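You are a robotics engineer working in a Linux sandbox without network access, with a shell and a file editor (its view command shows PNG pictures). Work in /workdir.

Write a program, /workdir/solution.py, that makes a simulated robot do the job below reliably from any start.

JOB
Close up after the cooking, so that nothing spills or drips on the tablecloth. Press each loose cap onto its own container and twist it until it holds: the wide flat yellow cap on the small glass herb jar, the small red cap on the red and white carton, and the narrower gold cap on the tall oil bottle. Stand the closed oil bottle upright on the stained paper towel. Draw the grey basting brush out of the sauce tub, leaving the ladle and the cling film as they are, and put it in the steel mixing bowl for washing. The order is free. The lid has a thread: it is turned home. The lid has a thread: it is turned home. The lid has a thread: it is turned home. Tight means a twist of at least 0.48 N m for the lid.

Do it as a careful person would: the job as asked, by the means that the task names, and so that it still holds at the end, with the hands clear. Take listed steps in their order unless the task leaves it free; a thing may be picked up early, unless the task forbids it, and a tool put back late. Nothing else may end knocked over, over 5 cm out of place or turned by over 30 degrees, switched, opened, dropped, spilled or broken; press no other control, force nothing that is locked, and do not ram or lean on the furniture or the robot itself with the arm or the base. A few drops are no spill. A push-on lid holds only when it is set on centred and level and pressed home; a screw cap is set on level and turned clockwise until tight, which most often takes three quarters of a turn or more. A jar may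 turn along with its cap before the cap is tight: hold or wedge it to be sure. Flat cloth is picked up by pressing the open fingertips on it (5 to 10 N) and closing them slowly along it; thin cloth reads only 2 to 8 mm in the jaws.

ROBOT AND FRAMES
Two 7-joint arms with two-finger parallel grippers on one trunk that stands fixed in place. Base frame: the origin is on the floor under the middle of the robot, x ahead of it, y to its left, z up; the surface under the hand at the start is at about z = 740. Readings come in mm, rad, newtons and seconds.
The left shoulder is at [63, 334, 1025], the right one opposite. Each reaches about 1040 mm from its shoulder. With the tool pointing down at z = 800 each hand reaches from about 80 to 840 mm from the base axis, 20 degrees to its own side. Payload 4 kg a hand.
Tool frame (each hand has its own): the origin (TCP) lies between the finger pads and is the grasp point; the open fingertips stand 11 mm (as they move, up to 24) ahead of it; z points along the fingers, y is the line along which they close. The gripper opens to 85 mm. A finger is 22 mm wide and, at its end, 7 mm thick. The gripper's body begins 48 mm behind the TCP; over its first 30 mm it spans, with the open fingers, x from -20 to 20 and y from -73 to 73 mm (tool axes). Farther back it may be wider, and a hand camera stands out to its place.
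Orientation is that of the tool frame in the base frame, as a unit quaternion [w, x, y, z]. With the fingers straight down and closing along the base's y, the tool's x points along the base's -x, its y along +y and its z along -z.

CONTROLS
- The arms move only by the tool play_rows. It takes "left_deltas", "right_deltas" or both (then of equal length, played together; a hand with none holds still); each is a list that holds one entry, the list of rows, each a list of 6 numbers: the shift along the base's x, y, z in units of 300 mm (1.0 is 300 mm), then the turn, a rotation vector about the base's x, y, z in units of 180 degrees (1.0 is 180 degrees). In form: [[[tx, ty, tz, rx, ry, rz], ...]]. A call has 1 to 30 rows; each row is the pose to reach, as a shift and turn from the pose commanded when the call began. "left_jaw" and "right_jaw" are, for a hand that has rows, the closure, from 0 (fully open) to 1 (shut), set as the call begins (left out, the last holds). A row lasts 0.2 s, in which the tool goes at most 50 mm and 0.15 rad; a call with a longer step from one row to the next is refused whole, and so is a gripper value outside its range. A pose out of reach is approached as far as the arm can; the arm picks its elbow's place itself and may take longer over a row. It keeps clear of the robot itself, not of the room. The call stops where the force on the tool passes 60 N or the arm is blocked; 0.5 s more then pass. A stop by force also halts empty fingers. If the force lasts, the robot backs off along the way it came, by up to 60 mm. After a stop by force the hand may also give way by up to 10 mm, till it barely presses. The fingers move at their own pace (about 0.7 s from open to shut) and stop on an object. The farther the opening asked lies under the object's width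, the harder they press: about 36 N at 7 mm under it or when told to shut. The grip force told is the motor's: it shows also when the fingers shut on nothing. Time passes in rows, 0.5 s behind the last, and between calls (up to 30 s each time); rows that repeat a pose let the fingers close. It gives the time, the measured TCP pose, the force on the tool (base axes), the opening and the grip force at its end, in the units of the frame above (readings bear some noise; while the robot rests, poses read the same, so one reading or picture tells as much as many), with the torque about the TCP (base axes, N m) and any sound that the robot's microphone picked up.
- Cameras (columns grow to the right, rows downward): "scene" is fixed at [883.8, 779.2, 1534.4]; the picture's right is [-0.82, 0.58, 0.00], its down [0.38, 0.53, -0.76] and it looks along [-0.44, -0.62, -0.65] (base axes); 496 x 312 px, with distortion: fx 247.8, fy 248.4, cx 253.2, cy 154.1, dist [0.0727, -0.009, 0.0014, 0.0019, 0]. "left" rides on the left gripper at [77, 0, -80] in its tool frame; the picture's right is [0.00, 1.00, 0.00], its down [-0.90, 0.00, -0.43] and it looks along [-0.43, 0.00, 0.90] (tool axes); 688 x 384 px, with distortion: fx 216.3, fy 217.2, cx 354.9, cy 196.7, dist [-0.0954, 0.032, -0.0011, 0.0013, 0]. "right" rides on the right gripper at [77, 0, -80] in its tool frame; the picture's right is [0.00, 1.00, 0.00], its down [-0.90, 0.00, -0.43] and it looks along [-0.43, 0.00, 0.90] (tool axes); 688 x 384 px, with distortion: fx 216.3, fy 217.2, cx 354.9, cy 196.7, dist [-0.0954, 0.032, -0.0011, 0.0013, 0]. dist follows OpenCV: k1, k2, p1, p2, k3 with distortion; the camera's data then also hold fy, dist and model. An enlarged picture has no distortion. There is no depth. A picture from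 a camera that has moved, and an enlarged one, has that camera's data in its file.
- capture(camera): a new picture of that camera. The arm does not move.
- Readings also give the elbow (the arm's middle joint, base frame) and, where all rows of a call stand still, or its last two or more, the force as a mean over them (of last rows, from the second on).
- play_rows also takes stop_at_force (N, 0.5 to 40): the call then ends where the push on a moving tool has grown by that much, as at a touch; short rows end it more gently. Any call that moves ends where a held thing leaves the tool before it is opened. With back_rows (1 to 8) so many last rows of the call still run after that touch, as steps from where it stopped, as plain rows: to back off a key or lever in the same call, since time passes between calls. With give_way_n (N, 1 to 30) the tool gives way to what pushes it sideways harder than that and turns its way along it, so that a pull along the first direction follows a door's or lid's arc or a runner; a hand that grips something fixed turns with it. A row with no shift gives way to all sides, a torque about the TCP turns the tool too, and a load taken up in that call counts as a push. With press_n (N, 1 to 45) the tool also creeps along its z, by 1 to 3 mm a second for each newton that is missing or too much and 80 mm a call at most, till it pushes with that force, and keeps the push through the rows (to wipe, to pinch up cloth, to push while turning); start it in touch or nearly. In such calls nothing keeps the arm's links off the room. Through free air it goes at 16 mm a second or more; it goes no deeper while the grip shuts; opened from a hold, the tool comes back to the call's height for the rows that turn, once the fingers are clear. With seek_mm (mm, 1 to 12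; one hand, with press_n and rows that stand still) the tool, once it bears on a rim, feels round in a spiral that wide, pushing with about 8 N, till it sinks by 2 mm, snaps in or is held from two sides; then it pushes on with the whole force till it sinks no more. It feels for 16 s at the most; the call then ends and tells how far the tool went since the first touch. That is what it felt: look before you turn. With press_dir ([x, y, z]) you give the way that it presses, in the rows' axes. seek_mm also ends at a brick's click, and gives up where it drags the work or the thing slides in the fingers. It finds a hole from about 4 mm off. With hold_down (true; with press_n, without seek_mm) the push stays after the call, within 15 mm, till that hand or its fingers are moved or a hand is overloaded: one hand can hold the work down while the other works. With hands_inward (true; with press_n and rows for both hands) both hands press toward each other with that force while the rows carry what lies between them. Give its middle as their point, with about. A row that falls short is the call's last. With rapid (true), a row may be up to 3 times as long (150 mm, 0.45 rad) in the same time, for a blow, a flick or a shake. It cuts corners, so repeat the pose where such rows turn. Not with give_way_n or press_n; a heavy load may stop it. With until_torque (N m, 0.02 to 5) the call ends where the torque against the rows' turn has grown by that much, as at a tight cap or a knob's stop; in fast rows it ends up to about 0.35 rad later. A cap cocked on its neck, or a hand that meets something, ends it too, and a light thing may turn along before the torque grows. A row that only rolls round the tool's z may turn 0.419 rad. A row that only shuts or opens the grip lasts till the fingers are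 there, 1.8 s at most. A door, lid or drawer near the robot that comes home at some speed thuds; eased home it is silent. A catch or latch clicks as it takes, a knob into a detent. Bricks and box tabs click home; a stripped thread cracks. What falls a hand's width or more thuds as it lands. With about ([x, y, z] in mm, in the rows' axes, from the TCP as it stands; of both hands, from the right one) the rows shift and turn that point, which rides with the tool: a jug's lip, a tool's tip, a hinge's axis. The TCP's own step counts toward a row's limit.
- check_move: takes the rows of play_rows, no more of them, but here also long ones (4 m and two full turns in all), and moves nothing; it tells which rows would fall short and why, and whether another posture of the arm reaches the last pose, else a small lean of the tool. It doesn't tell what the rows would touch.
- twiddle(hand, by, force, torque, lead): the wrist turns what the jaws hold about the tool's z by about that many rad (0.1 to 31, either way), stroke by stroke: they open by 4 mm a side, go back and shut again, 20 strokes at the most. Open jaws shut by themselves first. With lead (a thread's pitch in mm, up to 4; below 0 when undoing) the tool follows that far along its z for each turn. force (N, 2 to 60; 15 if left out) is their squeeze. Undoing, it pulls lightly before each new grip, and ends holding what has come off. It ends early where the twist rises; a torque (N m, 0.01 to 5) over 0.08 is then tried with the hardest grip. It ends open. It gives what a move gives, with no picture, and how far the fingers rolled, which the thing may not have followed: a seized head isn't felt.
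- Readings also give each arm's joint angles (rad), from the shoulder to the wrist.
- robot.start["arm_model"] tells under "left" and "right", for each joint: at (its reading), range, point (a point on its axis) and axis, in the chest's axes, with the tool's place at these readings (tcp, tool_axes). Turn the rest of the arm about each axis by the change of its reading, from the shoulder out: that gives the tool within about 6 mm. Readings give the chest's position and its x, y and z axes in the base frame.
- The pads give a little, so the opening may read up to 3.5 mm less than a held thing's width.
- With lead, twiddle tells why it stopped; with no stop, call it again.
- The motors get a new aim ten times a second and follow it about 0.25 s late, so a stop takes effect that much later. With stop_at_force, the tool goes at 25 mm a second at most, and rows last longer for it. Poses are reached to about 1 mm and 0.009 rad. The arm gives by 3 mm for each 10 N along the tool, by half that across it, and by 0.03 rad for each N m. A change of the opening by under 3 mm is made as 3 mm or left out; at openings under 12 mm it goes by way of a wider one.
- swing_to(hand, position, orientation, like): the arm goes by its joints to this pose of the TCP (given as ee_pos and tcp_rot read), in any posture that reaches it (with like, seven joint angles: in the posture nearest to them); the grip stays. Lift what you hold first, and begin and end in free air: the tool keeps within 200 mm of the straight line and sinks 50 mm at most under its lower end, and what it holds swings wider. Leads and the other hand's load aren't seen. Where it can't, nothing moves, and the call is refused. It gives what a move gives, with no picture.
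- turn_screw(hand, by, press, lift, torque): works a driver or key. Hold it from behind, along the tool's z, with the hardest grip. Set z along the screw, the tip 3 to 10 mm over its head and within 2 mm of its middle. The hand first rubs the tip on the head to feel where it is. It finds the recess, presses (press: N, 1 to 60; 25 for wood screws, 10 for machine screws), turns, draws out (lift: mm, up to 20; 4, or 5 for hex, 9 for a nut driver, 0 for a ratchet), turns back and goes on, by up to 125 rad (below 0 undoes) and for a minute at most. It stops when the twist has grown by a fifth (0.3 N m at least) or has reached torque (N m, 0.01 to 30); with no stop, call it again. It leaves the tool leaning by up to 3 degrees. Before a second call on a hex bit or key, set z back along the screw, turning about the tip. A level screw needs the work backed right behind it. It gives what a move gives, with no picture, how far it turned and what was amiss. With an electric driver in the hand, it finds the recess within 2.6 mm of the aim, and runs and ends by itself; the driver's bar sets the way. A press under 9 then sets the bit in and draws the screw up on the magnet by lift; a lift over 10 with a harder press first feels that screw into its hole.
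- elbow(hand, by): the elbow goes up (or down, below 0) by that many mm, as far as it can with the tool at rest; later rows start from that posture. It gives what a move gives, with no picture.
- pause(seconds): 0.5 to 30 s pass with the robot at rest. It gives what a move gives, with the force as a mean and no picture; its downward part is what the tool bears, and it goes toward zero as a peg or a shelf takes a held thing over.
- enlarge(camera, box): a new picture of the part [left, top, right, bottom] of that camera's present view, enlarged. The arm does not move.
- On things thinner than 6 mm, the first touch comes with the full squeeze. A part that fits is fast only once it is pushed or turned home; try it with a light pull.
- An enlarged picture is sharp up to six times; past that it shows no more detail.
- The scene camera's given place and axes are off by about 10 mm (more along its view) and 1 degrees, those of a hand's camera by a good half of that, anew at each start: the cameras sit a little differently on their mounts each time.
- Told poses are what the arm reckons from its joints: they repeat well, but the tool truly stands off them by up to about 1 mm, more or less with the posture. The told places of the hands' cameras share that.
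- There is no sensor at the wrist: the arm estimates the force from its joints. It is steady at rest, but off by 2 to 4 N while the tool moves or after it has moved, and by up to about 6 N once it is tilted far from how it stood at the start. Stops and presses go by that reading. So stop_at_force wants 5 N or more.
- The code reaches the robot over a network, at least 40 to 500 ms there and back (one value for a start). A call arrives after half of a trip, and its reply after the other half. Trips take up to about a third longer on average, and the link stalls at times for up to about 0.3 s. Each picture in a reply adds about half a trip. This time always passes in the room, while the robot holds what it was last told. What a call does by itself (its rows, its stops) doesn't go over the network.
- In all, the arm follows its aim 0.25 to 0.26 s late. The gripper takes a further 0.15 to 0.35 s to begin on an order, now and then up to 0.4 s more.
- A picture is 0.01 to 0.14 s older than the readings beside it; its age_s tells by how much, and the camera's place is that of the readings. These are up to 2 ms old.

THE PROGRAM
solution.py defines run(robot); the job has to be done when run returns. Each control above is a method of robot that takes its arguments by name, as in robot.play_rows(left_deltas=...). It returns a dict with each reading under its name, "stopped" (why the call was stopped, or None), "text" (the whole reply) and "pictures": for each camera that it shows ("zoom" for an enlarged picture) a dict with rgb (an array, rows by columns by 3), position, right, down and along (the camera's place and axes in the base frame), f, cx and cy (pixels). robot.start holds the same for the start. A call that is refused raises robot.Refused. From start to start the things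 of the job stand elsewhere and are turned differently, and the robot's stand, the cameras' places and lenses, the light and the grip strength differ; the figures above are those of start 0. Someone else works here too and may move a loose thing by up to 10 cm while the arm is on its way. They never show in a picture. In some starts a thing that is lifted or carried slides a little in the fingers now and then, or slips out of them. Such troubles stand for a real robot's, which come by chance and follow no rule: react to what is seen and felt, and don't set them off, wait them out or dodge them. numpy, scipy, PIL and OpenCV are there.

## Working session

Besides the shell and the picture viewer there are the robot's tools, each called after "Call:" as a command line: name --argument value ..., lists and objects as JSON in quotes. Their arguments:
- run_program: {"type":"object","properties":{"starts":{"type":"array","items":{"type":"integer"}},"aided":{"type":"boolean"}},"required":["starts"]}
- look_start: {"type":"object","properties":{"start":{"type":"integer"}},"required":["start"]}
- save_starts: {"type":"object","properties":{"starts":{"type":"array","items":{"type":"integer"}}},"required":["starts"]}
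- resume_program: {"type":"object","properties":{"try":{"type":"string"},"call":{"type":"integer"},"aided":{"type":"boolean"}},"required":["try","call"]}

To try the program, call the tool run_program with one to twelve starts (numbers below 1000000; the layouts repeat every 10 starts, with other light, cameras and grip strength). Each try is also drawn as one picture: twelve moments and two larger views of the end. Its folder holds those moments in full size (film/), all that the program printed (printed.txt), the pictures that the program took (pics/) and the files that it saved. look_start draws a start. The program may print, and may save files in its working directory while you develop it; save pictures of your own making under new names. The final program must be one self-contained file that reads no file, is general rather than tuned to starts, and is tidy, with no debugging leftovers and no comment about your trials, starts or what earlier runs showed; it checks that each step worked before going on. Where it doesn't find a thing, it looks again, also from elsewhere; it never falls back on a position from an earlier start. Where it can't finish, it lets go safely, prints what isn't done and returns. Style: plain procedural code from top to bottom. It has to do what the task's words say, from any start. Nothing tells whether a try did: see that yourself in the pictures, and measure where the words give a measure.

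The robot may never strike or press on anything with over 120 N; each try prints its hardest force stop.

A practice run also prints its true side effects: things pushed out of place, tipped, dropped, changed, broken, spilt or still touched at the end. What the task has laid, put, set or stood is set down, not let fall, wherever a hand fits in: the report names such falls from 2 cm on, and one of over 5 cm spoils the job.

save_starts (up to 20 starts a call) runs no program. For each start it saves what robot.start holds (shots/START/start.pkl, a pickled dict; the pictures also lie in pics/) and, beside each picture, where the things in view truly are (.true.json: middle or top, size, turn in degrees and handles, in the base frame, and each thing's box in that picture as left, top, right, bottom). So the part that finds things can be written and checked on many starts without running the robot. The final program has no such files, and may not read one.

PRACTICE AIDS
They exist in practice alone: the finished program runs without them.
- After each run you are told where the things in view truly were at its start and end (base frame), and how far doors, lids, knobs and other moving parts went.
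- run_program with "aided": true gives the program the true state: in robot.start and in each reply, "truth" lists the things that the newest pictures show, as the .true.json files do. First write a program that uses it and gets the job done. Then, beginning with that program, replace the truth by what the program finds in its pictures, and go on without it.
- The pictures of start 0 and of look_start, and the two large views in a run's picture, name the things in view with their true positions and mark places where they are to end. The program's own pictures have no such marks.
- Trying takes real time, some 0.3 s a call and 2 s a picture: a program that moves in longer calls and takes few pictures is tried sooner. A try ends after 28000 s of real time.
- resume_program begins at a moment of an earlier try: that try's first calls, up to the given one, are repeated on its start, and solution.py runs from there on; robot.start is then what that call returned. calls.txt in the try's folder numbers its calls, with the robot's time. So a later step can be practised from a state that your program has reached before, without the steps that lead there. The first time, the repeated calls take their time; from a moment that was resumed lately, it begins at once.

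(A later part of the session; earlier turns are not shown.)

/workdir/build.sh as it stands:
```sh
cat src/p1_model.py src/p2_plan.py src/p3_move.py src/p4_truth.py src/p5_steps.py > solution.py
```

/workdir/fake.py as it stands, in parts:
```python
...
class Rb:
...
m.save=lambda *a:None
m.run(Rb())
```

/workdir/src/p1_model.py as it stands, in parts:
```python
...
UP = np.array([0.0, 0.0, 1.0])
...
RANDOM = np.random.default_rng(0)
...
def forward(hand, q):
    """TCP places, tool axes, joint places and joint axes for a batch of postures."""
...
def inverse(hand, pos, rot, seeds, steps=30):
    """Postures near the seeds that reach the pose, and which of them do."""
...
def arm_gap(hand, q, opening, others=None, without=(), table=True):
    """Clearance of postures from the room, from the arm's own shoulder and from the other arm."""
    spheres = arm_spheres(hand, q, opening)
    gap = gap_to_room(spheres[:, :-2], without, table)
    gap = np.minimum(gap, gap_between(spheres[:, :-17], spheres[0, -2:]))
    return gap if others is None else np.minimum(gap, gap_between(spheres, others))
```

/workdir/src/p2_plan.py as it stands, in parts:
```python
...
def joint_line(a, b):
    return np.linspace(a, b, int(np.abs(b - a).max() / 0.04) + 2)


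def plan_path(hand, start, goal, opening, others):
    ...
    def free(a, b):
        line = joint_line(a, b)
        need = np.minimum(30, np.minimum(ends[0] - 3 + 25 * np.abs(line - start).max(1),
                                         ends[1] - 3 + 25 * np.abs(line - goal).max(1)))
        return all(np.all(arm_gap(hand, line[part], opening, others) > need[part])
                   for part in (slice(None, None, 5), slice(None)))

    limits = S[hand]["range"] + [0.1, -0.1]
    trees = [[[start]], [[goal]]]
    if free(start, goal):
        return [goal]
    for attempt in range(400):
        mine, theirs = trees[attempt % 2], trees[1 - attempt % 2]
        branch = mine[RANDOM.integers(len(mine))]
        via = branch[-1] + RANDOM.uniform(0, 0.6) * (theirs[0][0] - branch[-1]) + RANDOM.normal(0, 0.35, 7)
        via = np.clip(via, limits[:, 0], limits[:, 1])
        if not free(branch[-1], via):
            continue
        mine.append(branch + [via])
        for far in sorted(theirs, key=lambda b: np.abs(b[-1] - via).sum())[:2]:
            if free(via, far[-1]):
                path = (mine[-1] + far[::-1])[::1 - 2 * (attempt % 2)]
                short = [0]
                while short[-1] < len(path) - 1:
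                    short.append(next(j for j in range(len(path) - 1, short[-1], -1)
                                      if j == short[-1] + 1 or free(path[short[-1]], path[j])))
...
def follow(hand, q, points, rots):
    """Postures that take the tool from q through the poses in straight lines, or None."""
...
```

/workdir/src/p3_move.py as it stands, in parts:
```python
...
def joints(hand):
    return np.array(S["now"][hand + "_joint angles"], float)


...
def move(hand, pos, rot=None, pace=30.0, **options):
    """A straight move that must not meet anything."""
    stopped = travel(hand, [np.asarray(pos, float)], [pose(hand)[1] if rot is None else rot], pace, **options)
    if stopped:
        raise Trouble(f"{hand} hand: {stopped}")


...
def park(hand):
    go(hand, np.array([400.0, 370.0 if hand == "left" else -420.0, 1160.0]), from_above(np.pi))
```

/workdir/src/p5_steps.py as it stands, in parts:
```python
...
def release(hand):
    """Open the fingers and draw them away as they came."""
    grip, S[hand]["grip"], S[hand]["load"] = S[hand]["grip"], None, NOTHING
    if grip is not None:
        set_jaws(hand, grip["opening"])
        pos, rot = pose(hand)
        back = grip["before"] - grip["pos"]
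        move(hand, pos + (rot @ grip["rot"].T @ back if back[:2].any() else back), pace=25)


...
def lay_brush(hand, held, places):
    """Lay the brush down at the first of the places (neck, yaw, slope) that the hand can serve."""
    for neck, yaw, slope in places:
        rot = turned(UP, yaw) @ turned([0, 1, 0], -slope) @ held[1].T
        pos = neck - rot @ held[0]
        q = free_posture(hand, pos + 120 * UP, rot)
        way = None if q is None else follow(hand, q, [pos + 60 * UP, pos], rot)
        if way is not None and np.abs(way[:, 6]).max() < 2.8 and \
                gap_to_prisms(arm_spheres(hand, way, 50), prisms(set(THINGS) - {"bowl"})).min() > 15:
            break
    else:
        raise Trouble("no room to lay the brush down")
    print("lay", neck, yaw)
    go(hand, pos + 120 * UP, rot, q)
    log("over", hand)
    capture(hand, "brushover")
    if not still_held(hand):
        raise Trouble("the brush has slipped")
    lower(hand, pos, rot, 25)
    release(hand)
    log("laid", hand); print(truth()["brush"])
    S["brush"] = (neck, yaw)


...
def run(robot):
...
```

```bash
cd /workdir && sed -i 's/pos + 120 \* UP, rot/pos + 145 * UP, rot/' src/p5_steps.py && sh build.sh && export OMP_NUM_THREADS=1; for i in 0 1 2 3 4 5 6 7 8 9; do python3 fake.py $i > v/f$i.txt 2>&1; echo "== $i: $(grep -c swing v/f$i.txt) swings; $(grep '^lowered l' v/f$i.txt | tail -1 | cut -c1-16)"; grep "^Trouble\|^room\|^lay\|Error\|one\b.*[.:]\|^lifted bottle" v/f$i.txt | grep -v "^brush\|^took\|^twist\|^  \|tilt None\|^{" | cut -c1-100; done
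```

```text
== 0: 7 swings; lowered l 439.1 
lay [376.1827172  248.39584312 749.        ] -2.4
lay [ 313. -518.  802.] -1.5707963267948966
room ('bottle', [np.float64(417.0), np.float64(-345.0), np.float64(-3.01941960595019)])
Done.
== 1: 7 swings; lowered l 482.7 
lay [410.0740009 198.6737442 749.       ] -0.75
lay [ 433.         -632.24871131  802.        ] -1.0471975511965976
Trouble: the left hand has no free way to [ 501. -199.  920.]
Trouble: the left hand has no free way to [ 501. -199.  920.]
Done.
== 2: 6 swings; lowered l 449.8 
lay [360.0740009 298.6737442 749.       ] -0.75
Trouble: no place to look from
lay [ 371.         -499.24871131  802.        ] -1.0471975511965976
room ('carton', [np.float64(473.0), np.float64(-106.0), np.float64(-0.15707963267948966)])
Done.
== 3: 5 swings; lowered l 414.4 
lay [310.0740009 198.6737442 749.       ] -0.75
lay [ 362.         -675.24871131  802.        ] -1.0471975511965976
room ('carton', [np.float64(410.0), np.float64(-92.0), np.float64(-1.5533430342749535)])
Done.
== 4: 5 swings; lowered l 473.7 
lay [360.0740009 298.6737442 749.       ] -0.75
Trouble: no place to look from
lay [ 406.         -502.24871131  802.        ] -1.0471975511965976
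room ('carton', [np.float64(308.0), np.float64(76.0), np.float64(2.91469985083053)])
room ('bottle', [np.float64(370.0), np.float64(-270.0), np.float64(1.5009831567151235)])
Done.
== 5: 4 swings; lowered l 406.9 
lay [376.1827172  248.39584312 749.        ] -2.4
lay [ 329.         -583.24871131  802.        ] -1.0471975511965976
room ('carton', [np.float64(364.0), np.float64(102.0), np.float64(-1.7453292519943298)])
Done.
== 6: 8 swings; lowered l 527.3 
lay [376.1827172  248.39584312 749.        ] -2.4
lay [ 367.         -562.24871131  802.        ] -1.0471975511965976
room ('carton', [np.float64(271.0), np.float64(47.0), np.float64(-1.7453292519943298)])
room ('bottle', [np.float64(334.0), np.float64(-336.0), np.float64(0.24434609527920612)])
Trouble: left hand: fell short
Done.
== 7: 9 swings; lowered l 447.7 
lay [410.0740009 248.6737442 749.       ] -0.75
lay [ 442.         -636.24871131  802.        ] -1.0471975511965976
Done.
== 8: 6 swings; lowered l 422.6 
lay [360.0740009 298.6737442 749.       ] -0.75
Trouble: no place to look from
lay [ 399.         -501.24871131  802.        ] -1.0471975511965976
Done.
== 9: 7 swings; lowered l 443.3 
lay [360.0740009 248.6737442 749.       ] -0.75
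lay [ 411.         -540.24871131  802.        ] -1.0471975511965976
room ('jar', [np.float64(318.0), np.float64(-100.0), np.float64(0.0)])
Done.
```

```bash
cd /workdir && sed -i 's/370.0 if hand == "left" else -420.0, 1160.0\]), from_above(np.pi))/520.0 if hand == "left" else -480.0, 1180.0]), from_above(np.pi, 0.3))/' src/p3_move.py && sh build.sh && export OMP_NUM_THREADS=1; grep -B8 "^Trouble" v/f1.txt | cut -c1-150 | head -12;  grep -B8 "^Trouble" v/f6.txt | cut -c1-150 | head -12
cat > dbg.py <<'E'
import sys,re
src=open('fake.py').read().replace("m.run(Rb())",'''
old=m.plan_path
def pp(hand,start,goal,opening,others):
    r=old(hand,start,goal,opening,others)
    print('PATH',hand,None if r is None else len(r),start.round(2),goal.round(2),m.arm_gap(hand,[start,goal],opening,others).round(),m.arm_gap(hand,[start,goal],opening).round(),m.arm_gap(hand,m.joint_line(start,goal),opening,others)[::-4].round()[:12])
    return r
m.plan_path=pp
m.run(Rb())''')
exec(src)
E
python3 dbg.py 1 | grep PATH
```

```text
hovered r 225.4 [446.3, -241.4, 993.0] F [0, 0, 0] Tz 0 0 w 27.0 0 in [ 0.   0.1 20.9] tilt None yaw 9.30491374509844 z [np.float64(963.1407149647697)
hold carton az-44 dip6 up z70 w75 st2.4 used 1.2 yaw -2.30 [519.0, -216.0, np.float64(-2.3387411976724017)]
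  . 225.4 go right [ 519. -216.  939.] glide
  . 227.6   off None [-0.16  0.02 -0.24 -0.01  0.13  0.01 -0.11]
  . 229.0 settle [0.   0.   0.05] [-0.  0. -0.]
over r 229.0 [519.0, -216.0, 902.3] F [0, 0, 0] Tz 0 0 w 27.0 0 in [ 0.   0.  20.9] tilt None yaw 37.95286171592215 z [np.float64(872.4314328457272), 
touch 4.6 r 232.0 [519.0, -216.0, 894.7] F [0, 0, 0] Tz 0 0 w 27.0 0 in [ 0.   0.  20.9] tilt None yaw 37.95302826433433 z [np.float64(864.81477282089
  . 233.0 go left [ 501. -199.  920.] swing
Trouble: the left hand has no free way to [ 501. -199.  920.]
--
hovered r 275.1 [446.3, -241.5, 993.0] F [0, 0, 0] Tz 0 0 w 27.0 0 in [ 0.1 -0.  20.9] tilt None yaw 9.30515633657878 z [np.float64(963.122430216817),
hold carton az-44 dip6 up z70 w75 st2.4 used 1.2 yaw -2.30 [519.0, -216.0, np.float64(-2.3387411976724017)]
twist 4.92 depth 4.7 felt 0.96 r 449.9 [334.0, -336.0, 1050.2] F [0, 0, 0] Tz -0.9599999999999982 -0.9599999999999982 w 33.0 0 in [ 0.   0.  16.8] til
  . 452.7 go right [ 296. -403. 1148.] glide
  . 454.5   off None [ 0.25 -0.01  0.2   0.01  0.03  0.   -0.06]
  . 454.5 go right [ 400. -420. 1160.] glide
  . 457.5   off None [ 0.13 -0.    0.14  0.   -0.01  0.    0.01]
lifted bottle 7 l 458.5 [333.3, -332.8, 924.0] F [0, 0, 0] Tz 0 0 w 62.0 0 in [-29.6   0.   12.6] tilt None yaw 13.999816078706813 z [np.float64(883.0
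carried bottle l 466.1 [360.1, 240.5, 924.0] F [0, 0, 0] Tz 0 0 w 62.0 0 in [-29.6   0.   12.6] tilt None yaw -40.00024043048816 z [np.float64(883.009
lowered l 468.7 [360.1, 240.5, 915.0] F [0, 0, 0] Tz 0 0 w 62.0 0 in [-29.6   0.   12.6] tilt None yaw -40.000628661578034 z [np.float64(874.011439152
Trouble: left hand: fell short
PATH left 1 [ 0.17 -0.15  0.36  1.6  -0.    1.39  0.2 ] [-0.28 -0.13 -0.    1.59 -0.08  1.39  0.28] [67. 67.] [67. 67.] [67. 67. 67. 67.]
PATH right 1 [ 0.54 -0.14  0.93  1.55 -0.01  1.4   0.41] [-0.52 -0.05  0.03  1.53 -0.15  1.41  0.55] [67. 67.] [67. 67.] [67. 67. 67. 67. 67. 67. 67.]
PATH right 1 [-0.28 -0.13 -0.44  1.58 -0.01  1.39 -0.17] [ 0.25 -0.13 -0.01  1.59  0.08  1.39 -0.27] [67. 67.] [67. 67.] [67. 67. 67. 67.]
PATH right 1 [ 0.16  0.34 -0.55  1.39  0.18  1.46  0.9 ] [ 0.63  0.29  0.12  1.41 -0.04  1.44  1.1 ] [67. 67.] [67. 67.] [67. 67. 67. 67. 67.]
PATH right 1 [ 1.14  0.58  0.7   1.06 -0.36  1.62 -2.09] [ 0.73  0.53 -0.13  1.04  0.07  1.57 -2.38] [67. 67.] [67. 67.] [67. 67. 67. 67. 67. 67.]
PATH right 1 [-0.08  0.72 -0.98  1.78  0.69  1.03  0.43] [ 0.49  0.49 -0.07  1.8   0.04  0.85  1.02] [67. 67.] [67. 67.] [67. 64. 60. 59. 60. 65.]
PATH left 2 [-0.35 -0.01  0.31  1.48 -0.18  1.43  0.66] [ 0.42  1.1  -0.05  2.14  1.09 -1.27  0.11] [67. 43.] [67. 43.] [ 43.  35.  25. -34. -59. -73. -73. -44. -14.  18.  49.  67.]
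PATH left 2 [ 0.42  1.1  -0.05  2.14  1.09 -1.27  0.11] [-0.64 -0.    0.02  1.48 -0.18  1.43  0.66] [43. 67.] [43. 67.] [ 67.  67.  67.  67.  67.  67.  67.  45.  15. -14. -42. -68.]
PATH left None [-0.64 -0.    0.02  1.48 -0.18  1.43  0.66] [ 1.06  0.97  0.15  2.06 -0.2  -1.33 -0.09] [67. 20.] [67. 46.] [ 20. -12.  23.  31.  44.  41.  53.  58.  67.  67.  67.  67.]
PATH right 1 [ 0.46  0.2  -0.52  1.28  0.35  1.52 -0.95] [ 0.83  0.17 -0.03  1.29  0.23  1.49 -0.86] [67. 67.] [67. 67.] [67. 67. 67. 67.]
PATH left None [-0.62 -0.    0.03  1.48 -0.18  1.43  0.66] [ 1.06  0.97  0.15  2.06 -0.2  -1.33 -0.09] [67. 20.] [67. 46.] [ 20. -13.  23.  30.  44.  41.  53.  58.  67.  67.  67.  67.]
PATH right 1 [ 0.47  0.2  -0.51  1.28  0.34  1.52 -0.95] [ 0.83  0.17 -0.03  1.29  0.23  1.49 -0.86] [67. 67.] [67. 67.] [67. 67. 67. 67.]
PATH left 3 [-0.61 -0.    0.05  1.48 -0.18  1.43  0.66] [ 1.06  0.97  0.15  2.06 -0.2  -1.33 -0.09] [67. 20.] [67. 46.] [ 20. -13.  22.  30.  45.  41.  53.  58.  67.  67.  67.  67.]
PATH left 1 [ 1.06  0.97  0.15  2.06 -0.2  -1.33 -0.1 ] [-0.64 -0.    0.02  1.48 -0.18  1.43  0.66] [35. 67.] [46. 67.] [67. 67. 67. 67. 67. 67. 67. 67. 67. 67. 65. 52.]
PATH left 1 [ 0.5   1.1  -0.97  1.85 -0.39 -1.08  0.97] [ 1.02  0.81 -0.08  1.87 -0.27 -0.84  0.18] [47. 47.] [47. 47.] [47. 44. 40. 37. 42. 44.]
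PATH left 2 [-0.61  0.84 -0.11  1.8   2.22 -1.49 -0.47] [ 0.38  0.09 -0.04  1.44  0.    1.61 -0.42] [47. 67.] [47. 67.] [67. 67. 67. 67. 67. 67. 67. 67. 67. 67. 67. 67.]
PATH left 1 [-0.1  -0.02  0.55  1.49 -0.17  1.43  0.66] [-0.64 -0.    0.02  1.48 -0.18  1.43  0.66] [67. 67.] [67. 67.] [67. 67. 67. 67.]
PATH right 1 [ 0.47  0.2  -0.52  1.28  0.34  1.52 -0.95] [ 0.83  0.17 -0.03  1.29  0.23  1.49 -0.86] [67. 67.] [67. 67.] [67. 67. 67. 67.]
```

```bash
cd /workdir && python3 - <<'E'
s=open('src/p2_plan.py').read()
s=s.replace('''        return [goal]
    for attempt''','''        return [goal]
    for tree, end in zip(trees, (start, goal)):
        pos, rot = (part[0] for part in forward(hand, end)[:2])
        for back, rise in ((0, 70), (70, 0), (50, 50), (130, 30), (110, 110)):
            via, good = inverse(hand, pos - back * rot[:, 2] + rise * UP, rot, end)
            if good[0] and free(end, via[0]):
                tree.append([end, via[0]])
    for attempt''')
s=s.replace('''RANDOM.normal(0, 0.35, 7)''','''RANDOM.normal(0, RANDOM.uniform(0.1, 0.45), 7)''')
s=s.replace("for attempt in range(400):","for attempt in range(800):")
open('src/p2_plan.py','w').write(s)
s=open('src/p5_steps.py').read()
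s=s.replace('''        move(hand, pos + (rot @ grip["rot"].T @ back if back[:2].any() else back), pace=25)
''','''        back = rot @ grip["rot"].T @ back if back[:2].any() else back
        for share in (1, 0.6, 0.25):
            clear = pos + share * back + (1 - share) * 130 * UP
            if follow(hand, joints(hand), [(pos + clear) / 2, clear], rot) is not None:
                break
        move(hand, clear, pace=25)
''')
open('src/p5_steps.py','w').write(s)
E
sh build.sh && export OMP_NUM_THREADS=1; cat > fk.sh <<'E'
export OMP_NUM_THREADS=1
seq $1 $2 | xargs -P2 -I{} sh -c 'python3 fake.py {} > v/f{}.txt 2>&1'
for i in $(seq $1 $2); do echo "== $i: $(grep -c swing v/f$i.txt) swings; $(grep -c '^room' v/f$i.txt) shifts; $(grep '^lowered l' v/f$i.txt | tail -1 | cut -c1-16) $(grep '^Trouble\|Error\|^Done\|^Not done' v/f$i.txt | cut -c1-90 | uniq | tr '\n' '|')"; done
E
sh fk.sh 0 9
```

```text
== 0: 6 swings; 1 shifts; lowered l 433.1  Done.|
== 1: 5 swings; 0 shifts; lowered l 388.8  Done.|
== 2: 7 swings; 1 shifts; lowered l 425.0  Done.|
== 3: 5 swings; 1 shifts; lowered l 412.1  Done.|
== 4: 5 swings; 2 shifts; lowered l 431.5  Done.|
== 5: 5 swings; 1 shifts; lowered l 414.4  Done.|
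== 6: 8 swings; 2 shifts; lowered l 512.9  Trouble: left hand: fell short|Done.|
== 7: 9 swings; 0 shifts; lowered l 442.9  Done.|
== 8: 6 swings; 0 shifts; lowered l 402.9  Done.|
== 9: 7 swings; 1 shifts; lowered l 433.9  Done.|
```

Call:
run_program --starts '[0,8,14]' --aided true

```text
start 0: the program ran to its end; ended at 542 s after 340 calls; force stops 0; side effects: none; picture: runs/013_start0/film.png
truly, at the start (base frame, mm): spice jar middle [244.0, -149.0, 790.0], turned -22.0 degrees; passata carton middle [419.0, -215.0, 806.0], turned 0.0 degrees; olive oil bottle middle [337.0, -285.0, 884.0], turned -173.0 degrees; stained paper towel middle [358.0, 238.0, 741.0], its own corners [[233.0, 123.0, 740.0], [483.0, 125.0, 741.0], [482.0, 353.0, 740.0], [230.0, 351.0, 740.0]], 100% lying open; basting brush middle [639.0, 443.0, 837.0], turned -11.0 degrees; steel mixing bowl middle [313.0, -490.0, 795.0], turned 4.0 degrees; lid middle [330.0, 20.0, 749.0], turned 0.0 degrees; piece of mozzarella middle [594.0, -25.0, 754.0], turned 167.0 degrees; piece of mozzarella middle [573.0, -91.0, 754.0], turned 114.0 degrees
truly, at the end (base frame, mm): spice jar middle [244.0, -147.0, 790.0], turned -30.0 degrees; passata carton middle [420.0, -214.0, 806.0], turned -2.0 degrees; olive oil bottle middle [358.0, 237.0, 885.0], turned -178.0 degrees; stained paper towel middle [362.0, 232.0, 741.0], its own corners [[239.0, 116.0, 740.0], [487.0, 119.0, 741.0], [487.0, 347.0, 740.0], [235.0, 344.0, 740.0]], 100% lying open; basting brush middle [314.0, -556.0, 829.0], turned -89.0 degrees; steel mixing bowl middle [313.0, -490.0, 795.0], turned 4.0 degrees; lid middle [358.0, 236.0, 1022.0], turned 120.0 degrees; lid middle [420.0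, -214.0, 871.0], turned -153.0 degrees; lid middle [244.0, -147.0, 835.0], turned -158.0 degrees; cling film middle [537.0, 411.0, 817.0], turned -7.0 degrees; cast-iron skillet middle [360.0, 570.0, 783.0], turned 73.0 degrees; bacon rasher middle [400.0, 475.0, 765.0]; bacon rasher middle [347.0, 536.0, 765.0]; bacon rasher middle [361.0, 575.0, 764.0]; bacon rasher middle [318.0, 500.0, 765.0]; bacon rasher middle [330.0, 457.0, 764.0]
1.0 z [1012.0, 1032.0]  
twist 4.98 depth 19.8 felt 0.65 r 477.5 [421.4, -345.0, 1035.1] F [1.8, 0.3, -0.7] Tz 0.63 -0.2 w 31.9 35.5 in [-0.4 -0.4 13.1] tilt 0 yaw 128.0 z [1012.0, 1032.0]  
twist 5.03 depth 19.8 felt 0.69 r 478.5 [421.6, -345.0, 1035.1] F [0.5, 0.8, 0.9] Tz 0.74 -0.24 w 31.9 35.9 in [-0.5 -0.5 13.1] tilt 0 yaw 125.0 z [1012.0, 1032.0]  
twist 5.09 depth 19.7 felt 0.73 r 479.6 [421.4, -344.9, 1035.2] F [1.3, 0.1, 0.9] Tz 0.84 -0.28 w 32.3 35.8 in [-1.2  0.5 13.2] tilt 0 yaw 124.0 z [1012.0, 1032.0]  
twist 5.15 depth 19.8 felt 0.67 r 480.6 [421.6, -344.7, 1035.1] F [0.5, 0.1, 1.9] Tz 0.76 -0.22 w 32.3 35.7 in [-1.4  0.5 13.1] tilt 0 yaw 124.0 z [1012.0, 1032.0]  
twist 5.22 depth 19.8 felt 0.64 r 481.6 [421.8, -345.0, 1035.1] F [0.7, 1.3, 2.4] Tz 0.65 -0.19 w 32.3 35.7 in [-0.7 -0.6 13.1] tilt 0 yaw 125.0 z [1012.0, 1032.0]  
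  . 484.6 go right [ 357. -388. 1148.] swing
  . 490.1 go right [ 400. -480. 1180.] glide
  . 492.5   off None [-0.02  0.   -0.02  0.    0.   -0.   -0.  ]
lifted bottle 7 l 493.4 [421.1, -340.6, 919.8] F [-2.7, -1.5, -9.8] Tz 0.02 0.28 w 61.6 34.0 in [-29.9  -1.5  14.2] tilt 0 yaw -172.0 z [743.0, 1031.0]  
carried bottle l 501.6 [357.2, 241.8, 926.6] F [-1.6, -1.6, -10.5] Tz -0.1 0.31 w 61.6 34.0 in [-29.8  -0.8  14.1] tilt 0 yaw -178.0 z [750.0, 1038.0]  
lowered l 503.3 [357.4, 241.7, 917.9] F [-2.4, -1.6, -7.0] Tz -0.1 0.45 w 61.6 33.7 in [-30.1  -0.6  14.2] tilt 0 yaw -178.0 z [741.0, 1029.0] stopped in row 5 (left hand): the force on the tool changed by as much 
  . 505.9 go left [ 281.  238. 1148.] swing
  . 521.1 go left [ 400.  520. 1180.] glide
  . 524.3   off None [ 0.76 -0.03  0.74  0.02  0.02 -0.   -0.02]
  . 527.1 go right [ 400. -480. 1180.] glide
  . 528.3   off None [-0.02 -0.   -0.02  0.    0.   -0.   -0.  ]
  . 528.3 go left [ 400.  400. 1180.] glide
  . 530.1   off None [ 0.29 -0.01  0.23  0.01  0.05 -0.01 -0.05]
  . 530.1 go right [ 400. -480. 1180.] glide
  . 531.5   off None [-0.02  0.   -0.02 -0.   -0.01  0.    0.01]
  . 531.5 go right [ 400. -260. 1180.] glide
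  . 533.7   off None [-0.53 -0.01 -0.43 -0.01 -0.08 -0.01  0.09]
  . 535.9 go right [ 400.  -40. 1180.] glide
  . 538.3   off None [-0.28  0.02 -0.37 -0.01  0.08  0.02 -0.07]
  . 538.3 go left [ 400.  520. 1180.] glide
  . 540.1   off None [ 0.49 -0.02  0.48  0.01  0.01 -0.   -0.  ]
brush {'name': 'basting brush', 'centre': [314.0, -556.0, 829.0], 'size': [270.0, 41.0, 18.0], 'yaw': -89.0, 'tilt': 35, 'foot_top_z': [744.0, 914.0]}
Done.

start 8: the program ran to its end; ended at 588 s after 322 calls; force stops 0; side effects: none; picture: runs/013_start8/film.png
truly, at the start (base frame, mm): spice jar middle [319.0, -84.0, 790.0], turned -123.0 degrees; passata carton middle [460.0, -90.0, 806.0], turned 0.0 degrees; olive oil bottle middle [435.0, -233.0, 884.0], turned -164.0 degrees; stained paper towel middle [408.0, 288.0, 741.0], its own corners [[283.0, 173.0, 740.0], [533.0, 175.0, 741.0], [532.0, 403.0, 740.0], [280.0, 401.0, 740.0]], 100% lying open; basting brush middle [689.0, 493.0, 837.0], turned -11.0 degrees; steel mixing bowl middle [385.0, -477.0, 795.0], turned -8.0 degrees; lid middle [380.0, 70.0, 749.0], turned 0.0 degrees; clean paper towel middle [428.0, 255.0, 740.0], its own corners [[314.0, 140.0, 740.0], [542.0, 140.0, 740.0], [542.0, 370.0, 740.0], [314.0, 370.0, 740.0]], 100% lying open; lid middle [380.0, -150.0, 750.0], turned 0.0 degrees; lid middle [380.0, -30.0, 745.0], turned 0.0 degrees; glass bowl middle [633.0, 271.0, 783.0], turned 0.0 degrees; egg yolk middle [607.0, 260.0, 749.0]; piece of mozzarella middle [644.0, 25.0, 754.0], turned 167.0 degrees
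truly, at the end (base frame, mm): spice jar middle [318.0, -83.0, 790.0], turned -123.0 degrees; passata carton middle [460.0, -90.0, 806.0], turned -2.0 degrees; olive oil bottle middle [408.0, 288.0, 885.0], turned -178.0 degrees; stained paper towel middle [416.0, 293.0, 741.0], its own corners [[286.0, 183.0, 740.0], [536.0, 174.0, 741.0], [546.0, 402.0, 740.0], [295.0, 411.0, 740.0]], 100% lying open; basting brush middle [419.0, -536.0, 829.0], turned -60.0 degrees; steel mixing bowl middle [385.0, -477.0, 795.0], turned -8.0 degrees; lid middle [408.0, 289.0, 1022.0], turned 69.0 degrees; lid middle [460.0, -90.0, 871.0], turned -156.0 degrees; lid middle [318.0, -83.0, 835.0], turned 44.0 degrees; cling film middle [587.0, 461.0, 817.0], turned -7.0 degrees; cast-iron skillet middle [410.0, 620.0, 783.0], turned 73.0 degrees; bacon rasher middle [380.0, 507.0, 764.0]; bacon rasher middle [368.0, 550.0, 765.0]; bacon rasher middle [450.0, 525.0, 765.0]; bacon rasher middle [397.0, 586.0, 765.0]; bacon rasher middle [411.0, 625.0, 764.0]
1012.0, 1032.0]  
twist 4.94 depth 19.8 felt 0.72 r 515.0 [434.6, -232.2, 1035.1] F [-1.4, 0.0, -0.6] Tz 0.69 -0.81 w 32.5 42.8 in [-1.1 -0.3 13.1] tilt 0 yaw 82.0 z [1012.0, 1032.0]  
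twist 5.00 depth 19.9 felt 0.67 r 516.3 [434.7, -231.8, 1035.0] F [-0.9, 0.5, -0.8] Tz 0.67 -0.76 w 32.5 42.5 in [-1.5 -0.2 13. ] tilt 0 yaw 82.0 z [1011.0, 1032.0]  
twist 5.06 depth 20.0 felt 0.53 r 517.6 [434.8, -232.2, 1034.9] F [-0.5, 0.5, -0.2] Tz 0.42 -0.62 w 32.5 42.5 in [-1.2 -0.3 12.9] tilt 0 yaw 82.0 z [1012.0, 1032.0]  
twist 5.12 depth 20.1 felt 0.46 r 518.8 [434.7, -232.5, 1034.8] F [-0.4, 1.0, -0.7] Tz 0.56 -0.55 w 31.8 42.6 in [-0.9 -0.3 12.8] tilt 0 yaw 82.0 z [1012.0, 1032.0]  
twist 5.18 depth 20.0 felt 0.52 r 520.1 [434.7, -232.3, 1034.9] F [-0.7, 0.7, -0.9] Tz 0.73 -0.61 w 31.8 42.7 in [-1.1 -0.2 12.9] tilt 0 yaw 82.0 z [1011.0, 1032.0]  
  . 524.2 go right [ 390. -295. 1148.] swing
  . 528.8 go right [ 400. -480. 1180.] glide
  . 532.5   off None [ 0.14 -0.    0.13  0.    0.01 -0.   -0.  ]
lifted bottle 32 l 534.5 [433.3, -230.4, 948.6] F [0.3, -1.0, -9.5] Tz -0.05 -0.05 w 61.6 41.9 in [-30.3  -0.1  12.3] tilt 0 yaw -163.0 z [772.0, 1060.0]  
carried bottle l 542.1 [408.0, 291.5, 949.3] F [2.4, -1.4, -7.8] Tz -0.08 -0.32 w 61.6 42.3 in [-30.1  -0.1  12. ] tilt 0 yaw -178.0 z [773.0, 1061.0]  
lowered l 545.9 [408.0, 290.8, 917.7] F [-0.1, 0.0, -4.8] Tz -0.08 0.16 w 61.6 42.6 in [-30.4  -0.1  12.4] tilt 0 yaw -178.0 z [741.0, 1029.0] stopped in row 9 (left hand): the force on the tool changed by as much 
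  . 549.4 go left [ 331.  288. 1148.] swing
  . 567.6 go left [ 400.  520. 1180.] glide
  . 571.4   off None [ 0.36 -0.01  0.36  0.01  0.01  0.   -0.01]
  . 571.4 go right [ 400. -480. 1180.] glide
  . 572.8   off None [ 0.14 -0.01  0.13  0.01  0.01 -0.   -0.01]
  . 572.8 go left [ 400.  400. 1180.] glide
  . 574.7   off None [ 0.16 -0.    0.13  0.    0.03 -0.   -0.03]
  . 574.7 go right [ 400. -480. 1180.] glide
  . 576.8   off None [ 0.14  0.    0.13 -0.    0.01  0.01 -0.01]
  . 576.8 go right [ 400. -260. 1180.] glide
  . 579.6   off None [-0.36  0.   -0.3  -0.01 -0.05 -0.    0.06]
  . 579.6 go right [ 400.  -40. 1180.] glide
  . 582.6   off None [-0.49  0.05 -0.65 -0.01  0.16  0.03 -0.13]
  . 585.3 go left [ 400.  520. 1180.] glide
  . 587.7   off None [ 0.37 -0.01  0.37  0.01  0.    0.   -0.  ]
brush {'name': 'basting brush', 'centre': [419.0, -536.0, 829.0], 'size': [270.0, 41.0, 18.0], 'yaw': -60.0, 'tilt': 36, 'foot_top_z': [744.0, 915.0]}
Done.

start 14: the program ran to its end; ended at 584 s after 369 calls; force stops 0; side effects: none; picture: runs/013_start14/film.png
truly, at the start (base frame, mm): spice jar middle [444.0, -62.0, 790.0], turned -18.0 degrees; passata carton middle [308.0, -64.0, 806.0], turned 167.0 degrees; olive oil bottle middle [370.0, -230.0, 884.0], turned 86.0 degrees; stained paper towel middle [408.0, 288.0, 741.0], its own corners [[283.0, 173.0, 740.0], [533.0, 175.0, 741.0], [532.0, 403.0, 740.0], [280.0, 401.0, 740.0]], 100% lying open; basting brush middle [689.0, 493.0, 837.0], turned -11.0 degrees; steel mixing bowl middle [392.0, -478.0, 795.0], turned 82.0 degrees; lid middle [380.0, -150.0, 750.0], turned 0.0 degrees; lid middle [380.0, 70.0, 749.0], turned 0.0 degrees; clean paper towel middle [428.0, 255.0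, 740.0], its own corners [[314.0, 140.0, 740.0], [542.0, 140.0, 740.0], [542.0, 370.0, 740.0], [314.0, 370.0, 740.0]], 100% lying open; glass bowl middle [633.0, 271.0, 783.0], turned 0.0 degrees; lid middle [380.0, -30.0, 745.0], turned 0.0 degrees; egg yolk middle [607.0, 260.0, 749.0]
truly, at the end (base frame, mm): spice jar middle [444.0, -62.0, 790.0], turned -18.0 degrees; passata carton middle [309.0, -64.0, 806.0], turned 167.0 degrees; olive oil bottle middle [409.0, 288.0, 885.0], turned 90.0 degrees; stained paper towel middle [411.0, 288.0, 741.0], its own corners [[286.0, 174.0, 740.0], [535.0, 175.0, 741.0], [537.0, 403.0, 740.0], [285.0, 402.0, 740.0]], 100% lying open; basting brush middle [424.0, -536.0, 828.0], turned -61.0 degrees; steel mixing bowl middle [392.0, -478.0, 795.0], turned 82.0 degrees; lid middle [409.0, 288.0, 1022.0], turned 90.0 degrees; lid middle [309.0, -64.0, 871.0], turned -164.0 degrees; lid middle [444.0, -62.0, 835.0], turned 40.0 degrees; cling film middle [587.0, 461.0, 817.0], turned -7.0 degrees; cast-iron skillet middle [410.0, 620.0, 783.0], turned 73.0 degrees; bacon rasher middle [380.0, 507.0, 764.0]; bacon rasher middle [368.0, 550.0, 765.0]; bacon rasher middle [450.0, 525.0, 765.0]; bacon rasher middle [397.0, 586.0, 765.0]; bacon rasher middle [411.0, 625.0, 764.0]
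[744.0, 1033.0]  
carried bottle l 512.7 [408.5, 291.7, 925.5] F [-1.5, -1.2, -6.1] Tz -0.18 0.23 w 61.6 36.7 in [-30.   -0.4  13.1] tilt 0 yaw 91.0 z [749.0, 1037.0]  
lowered l 514.4 [409.2, 290.9, 917.6] F [-2.7, -1.0, -0.4] Tz -0.18 0.42 w 61.6 37.0 in [-30.    0.3  13.4] tilt 0 yaw 91.0 z [741.0, 1029.0] stopped in row 5 (left hand): the force on the tool changed by as much 
  . 517.3 go left [ 331.  288. 1148.] swing
  . 532.4 go right [233. 100. 993.] glide
  . 537.3   off None [-0.45  0.1  -0.72 -0.02  0.35  0.05 -0.31]
  . 541.7 go right [306.  75. 974.] glide
  . 543.3   off None [ 0.03 -0.    0.05  0.01 -0.03 -0.    0.03]
  . 547.6 settle [0.   0.4  0.65] [-0.0003 -0.002  -0.002 ]
  . 548.4 settle [-0.1   0.3  -0.65] [-0.0003 -0.002  -0.002 ]
  . 549.2 settle [ 0.    0.3  -0.55] [-0.0003 -0.002  -0.002 ]
took carton r 552.2 [305.7, 75.6, 853.0] F [0.1, 2.4, 0.0] Tz 0.08 0.06 w 46.0 14.3 in [ 0.6  0.5 46. ] tilt 0 yaw 161.0 z [740.0, 873.0]  
lifted carton 7 r 553.2 [306.4, 75.1, 859.0] F [0.1, 1.3, -6.0] Tz -0.04 0.06 w 46.0 14.7 in [-0.1  1.2 46. ] tilt 0 yaw 160.0 z [746.0, 879.0]  
carried carton r 555.3 [308.4, -62.7, 863.1] F [1.4, 1.9, -5.6] Tz -0.14 -0.01 w 46.0 14.4 in [-0.4  0.6 46.1] tilt 0 yaw 167.0 z [750.0, 883.0]  
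lowered r 557.1 [309.1, -63.9, 852.8] F [1.4, 1.1, -3.8] Tz 0.06 -0.01 w 46.0 14.1 in [-0.2  0.2 45.8] tilt 0 yaw 167.0 z [740.0, 873.0] stopped in row 6 (right hand): the force on the tool changed by as muc 
  . 560.1 go right [233. -47. 993.] glide
  . 561.8   off None [-0.03  0.   -0.04 -0.    0.01  0.   -0.  ]
  . 561.8 go left [ 400.  520. 1180.] glide
  . 564.7   off None [ 0.4  -0.01  0.4   0.01  0.   -0.    0.  ]
  . 564.7 go right [ 400. -480. 1180.] glide
  . 568.4   off None [ 1.09 -0.1   0.92  0.03  0.17 -0.02 -0.16]
  . 572.0 go left [ 400.  400. 1180.] glide
  . 573.7   off None [ 0.2  -0.01  0.16  0.    0.03 -0.   -0.04]
  . 573.7 go right [ 400. -480. 1180.] glide
  . 575.1   off None [ 0.11 -0.01  0.11  0.01  0.   -0.01 -0.  ]
  . 575.1 go right [ 400. -260. 1180.] glide
  . 577.5   off None [-0.49 -0.   -0.4  -0.01 -0.08 -0.    0.09]
  . 579.6 go right [ 400.  -40. 1180.] glide
  . 582.1   off None [-0.28  0.02 -0.36 -0.01  0.08  0.02 -0.07]
  . 582.1 go left [ 400.  520. 1180.] glide
  . 584.0   off None [ 0.41 -0.01  0.4   0.01  0.01  0.   -0.01]
brush {'name': 'basting brush', 'centre': [424.0, -536.0, 828.0], 'size': [270.0, 41.0, 18.0], 'yaw': -61.0, 'tilt': 35, 'foot_top_z': [744.0, 913.0]}
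Done.
```

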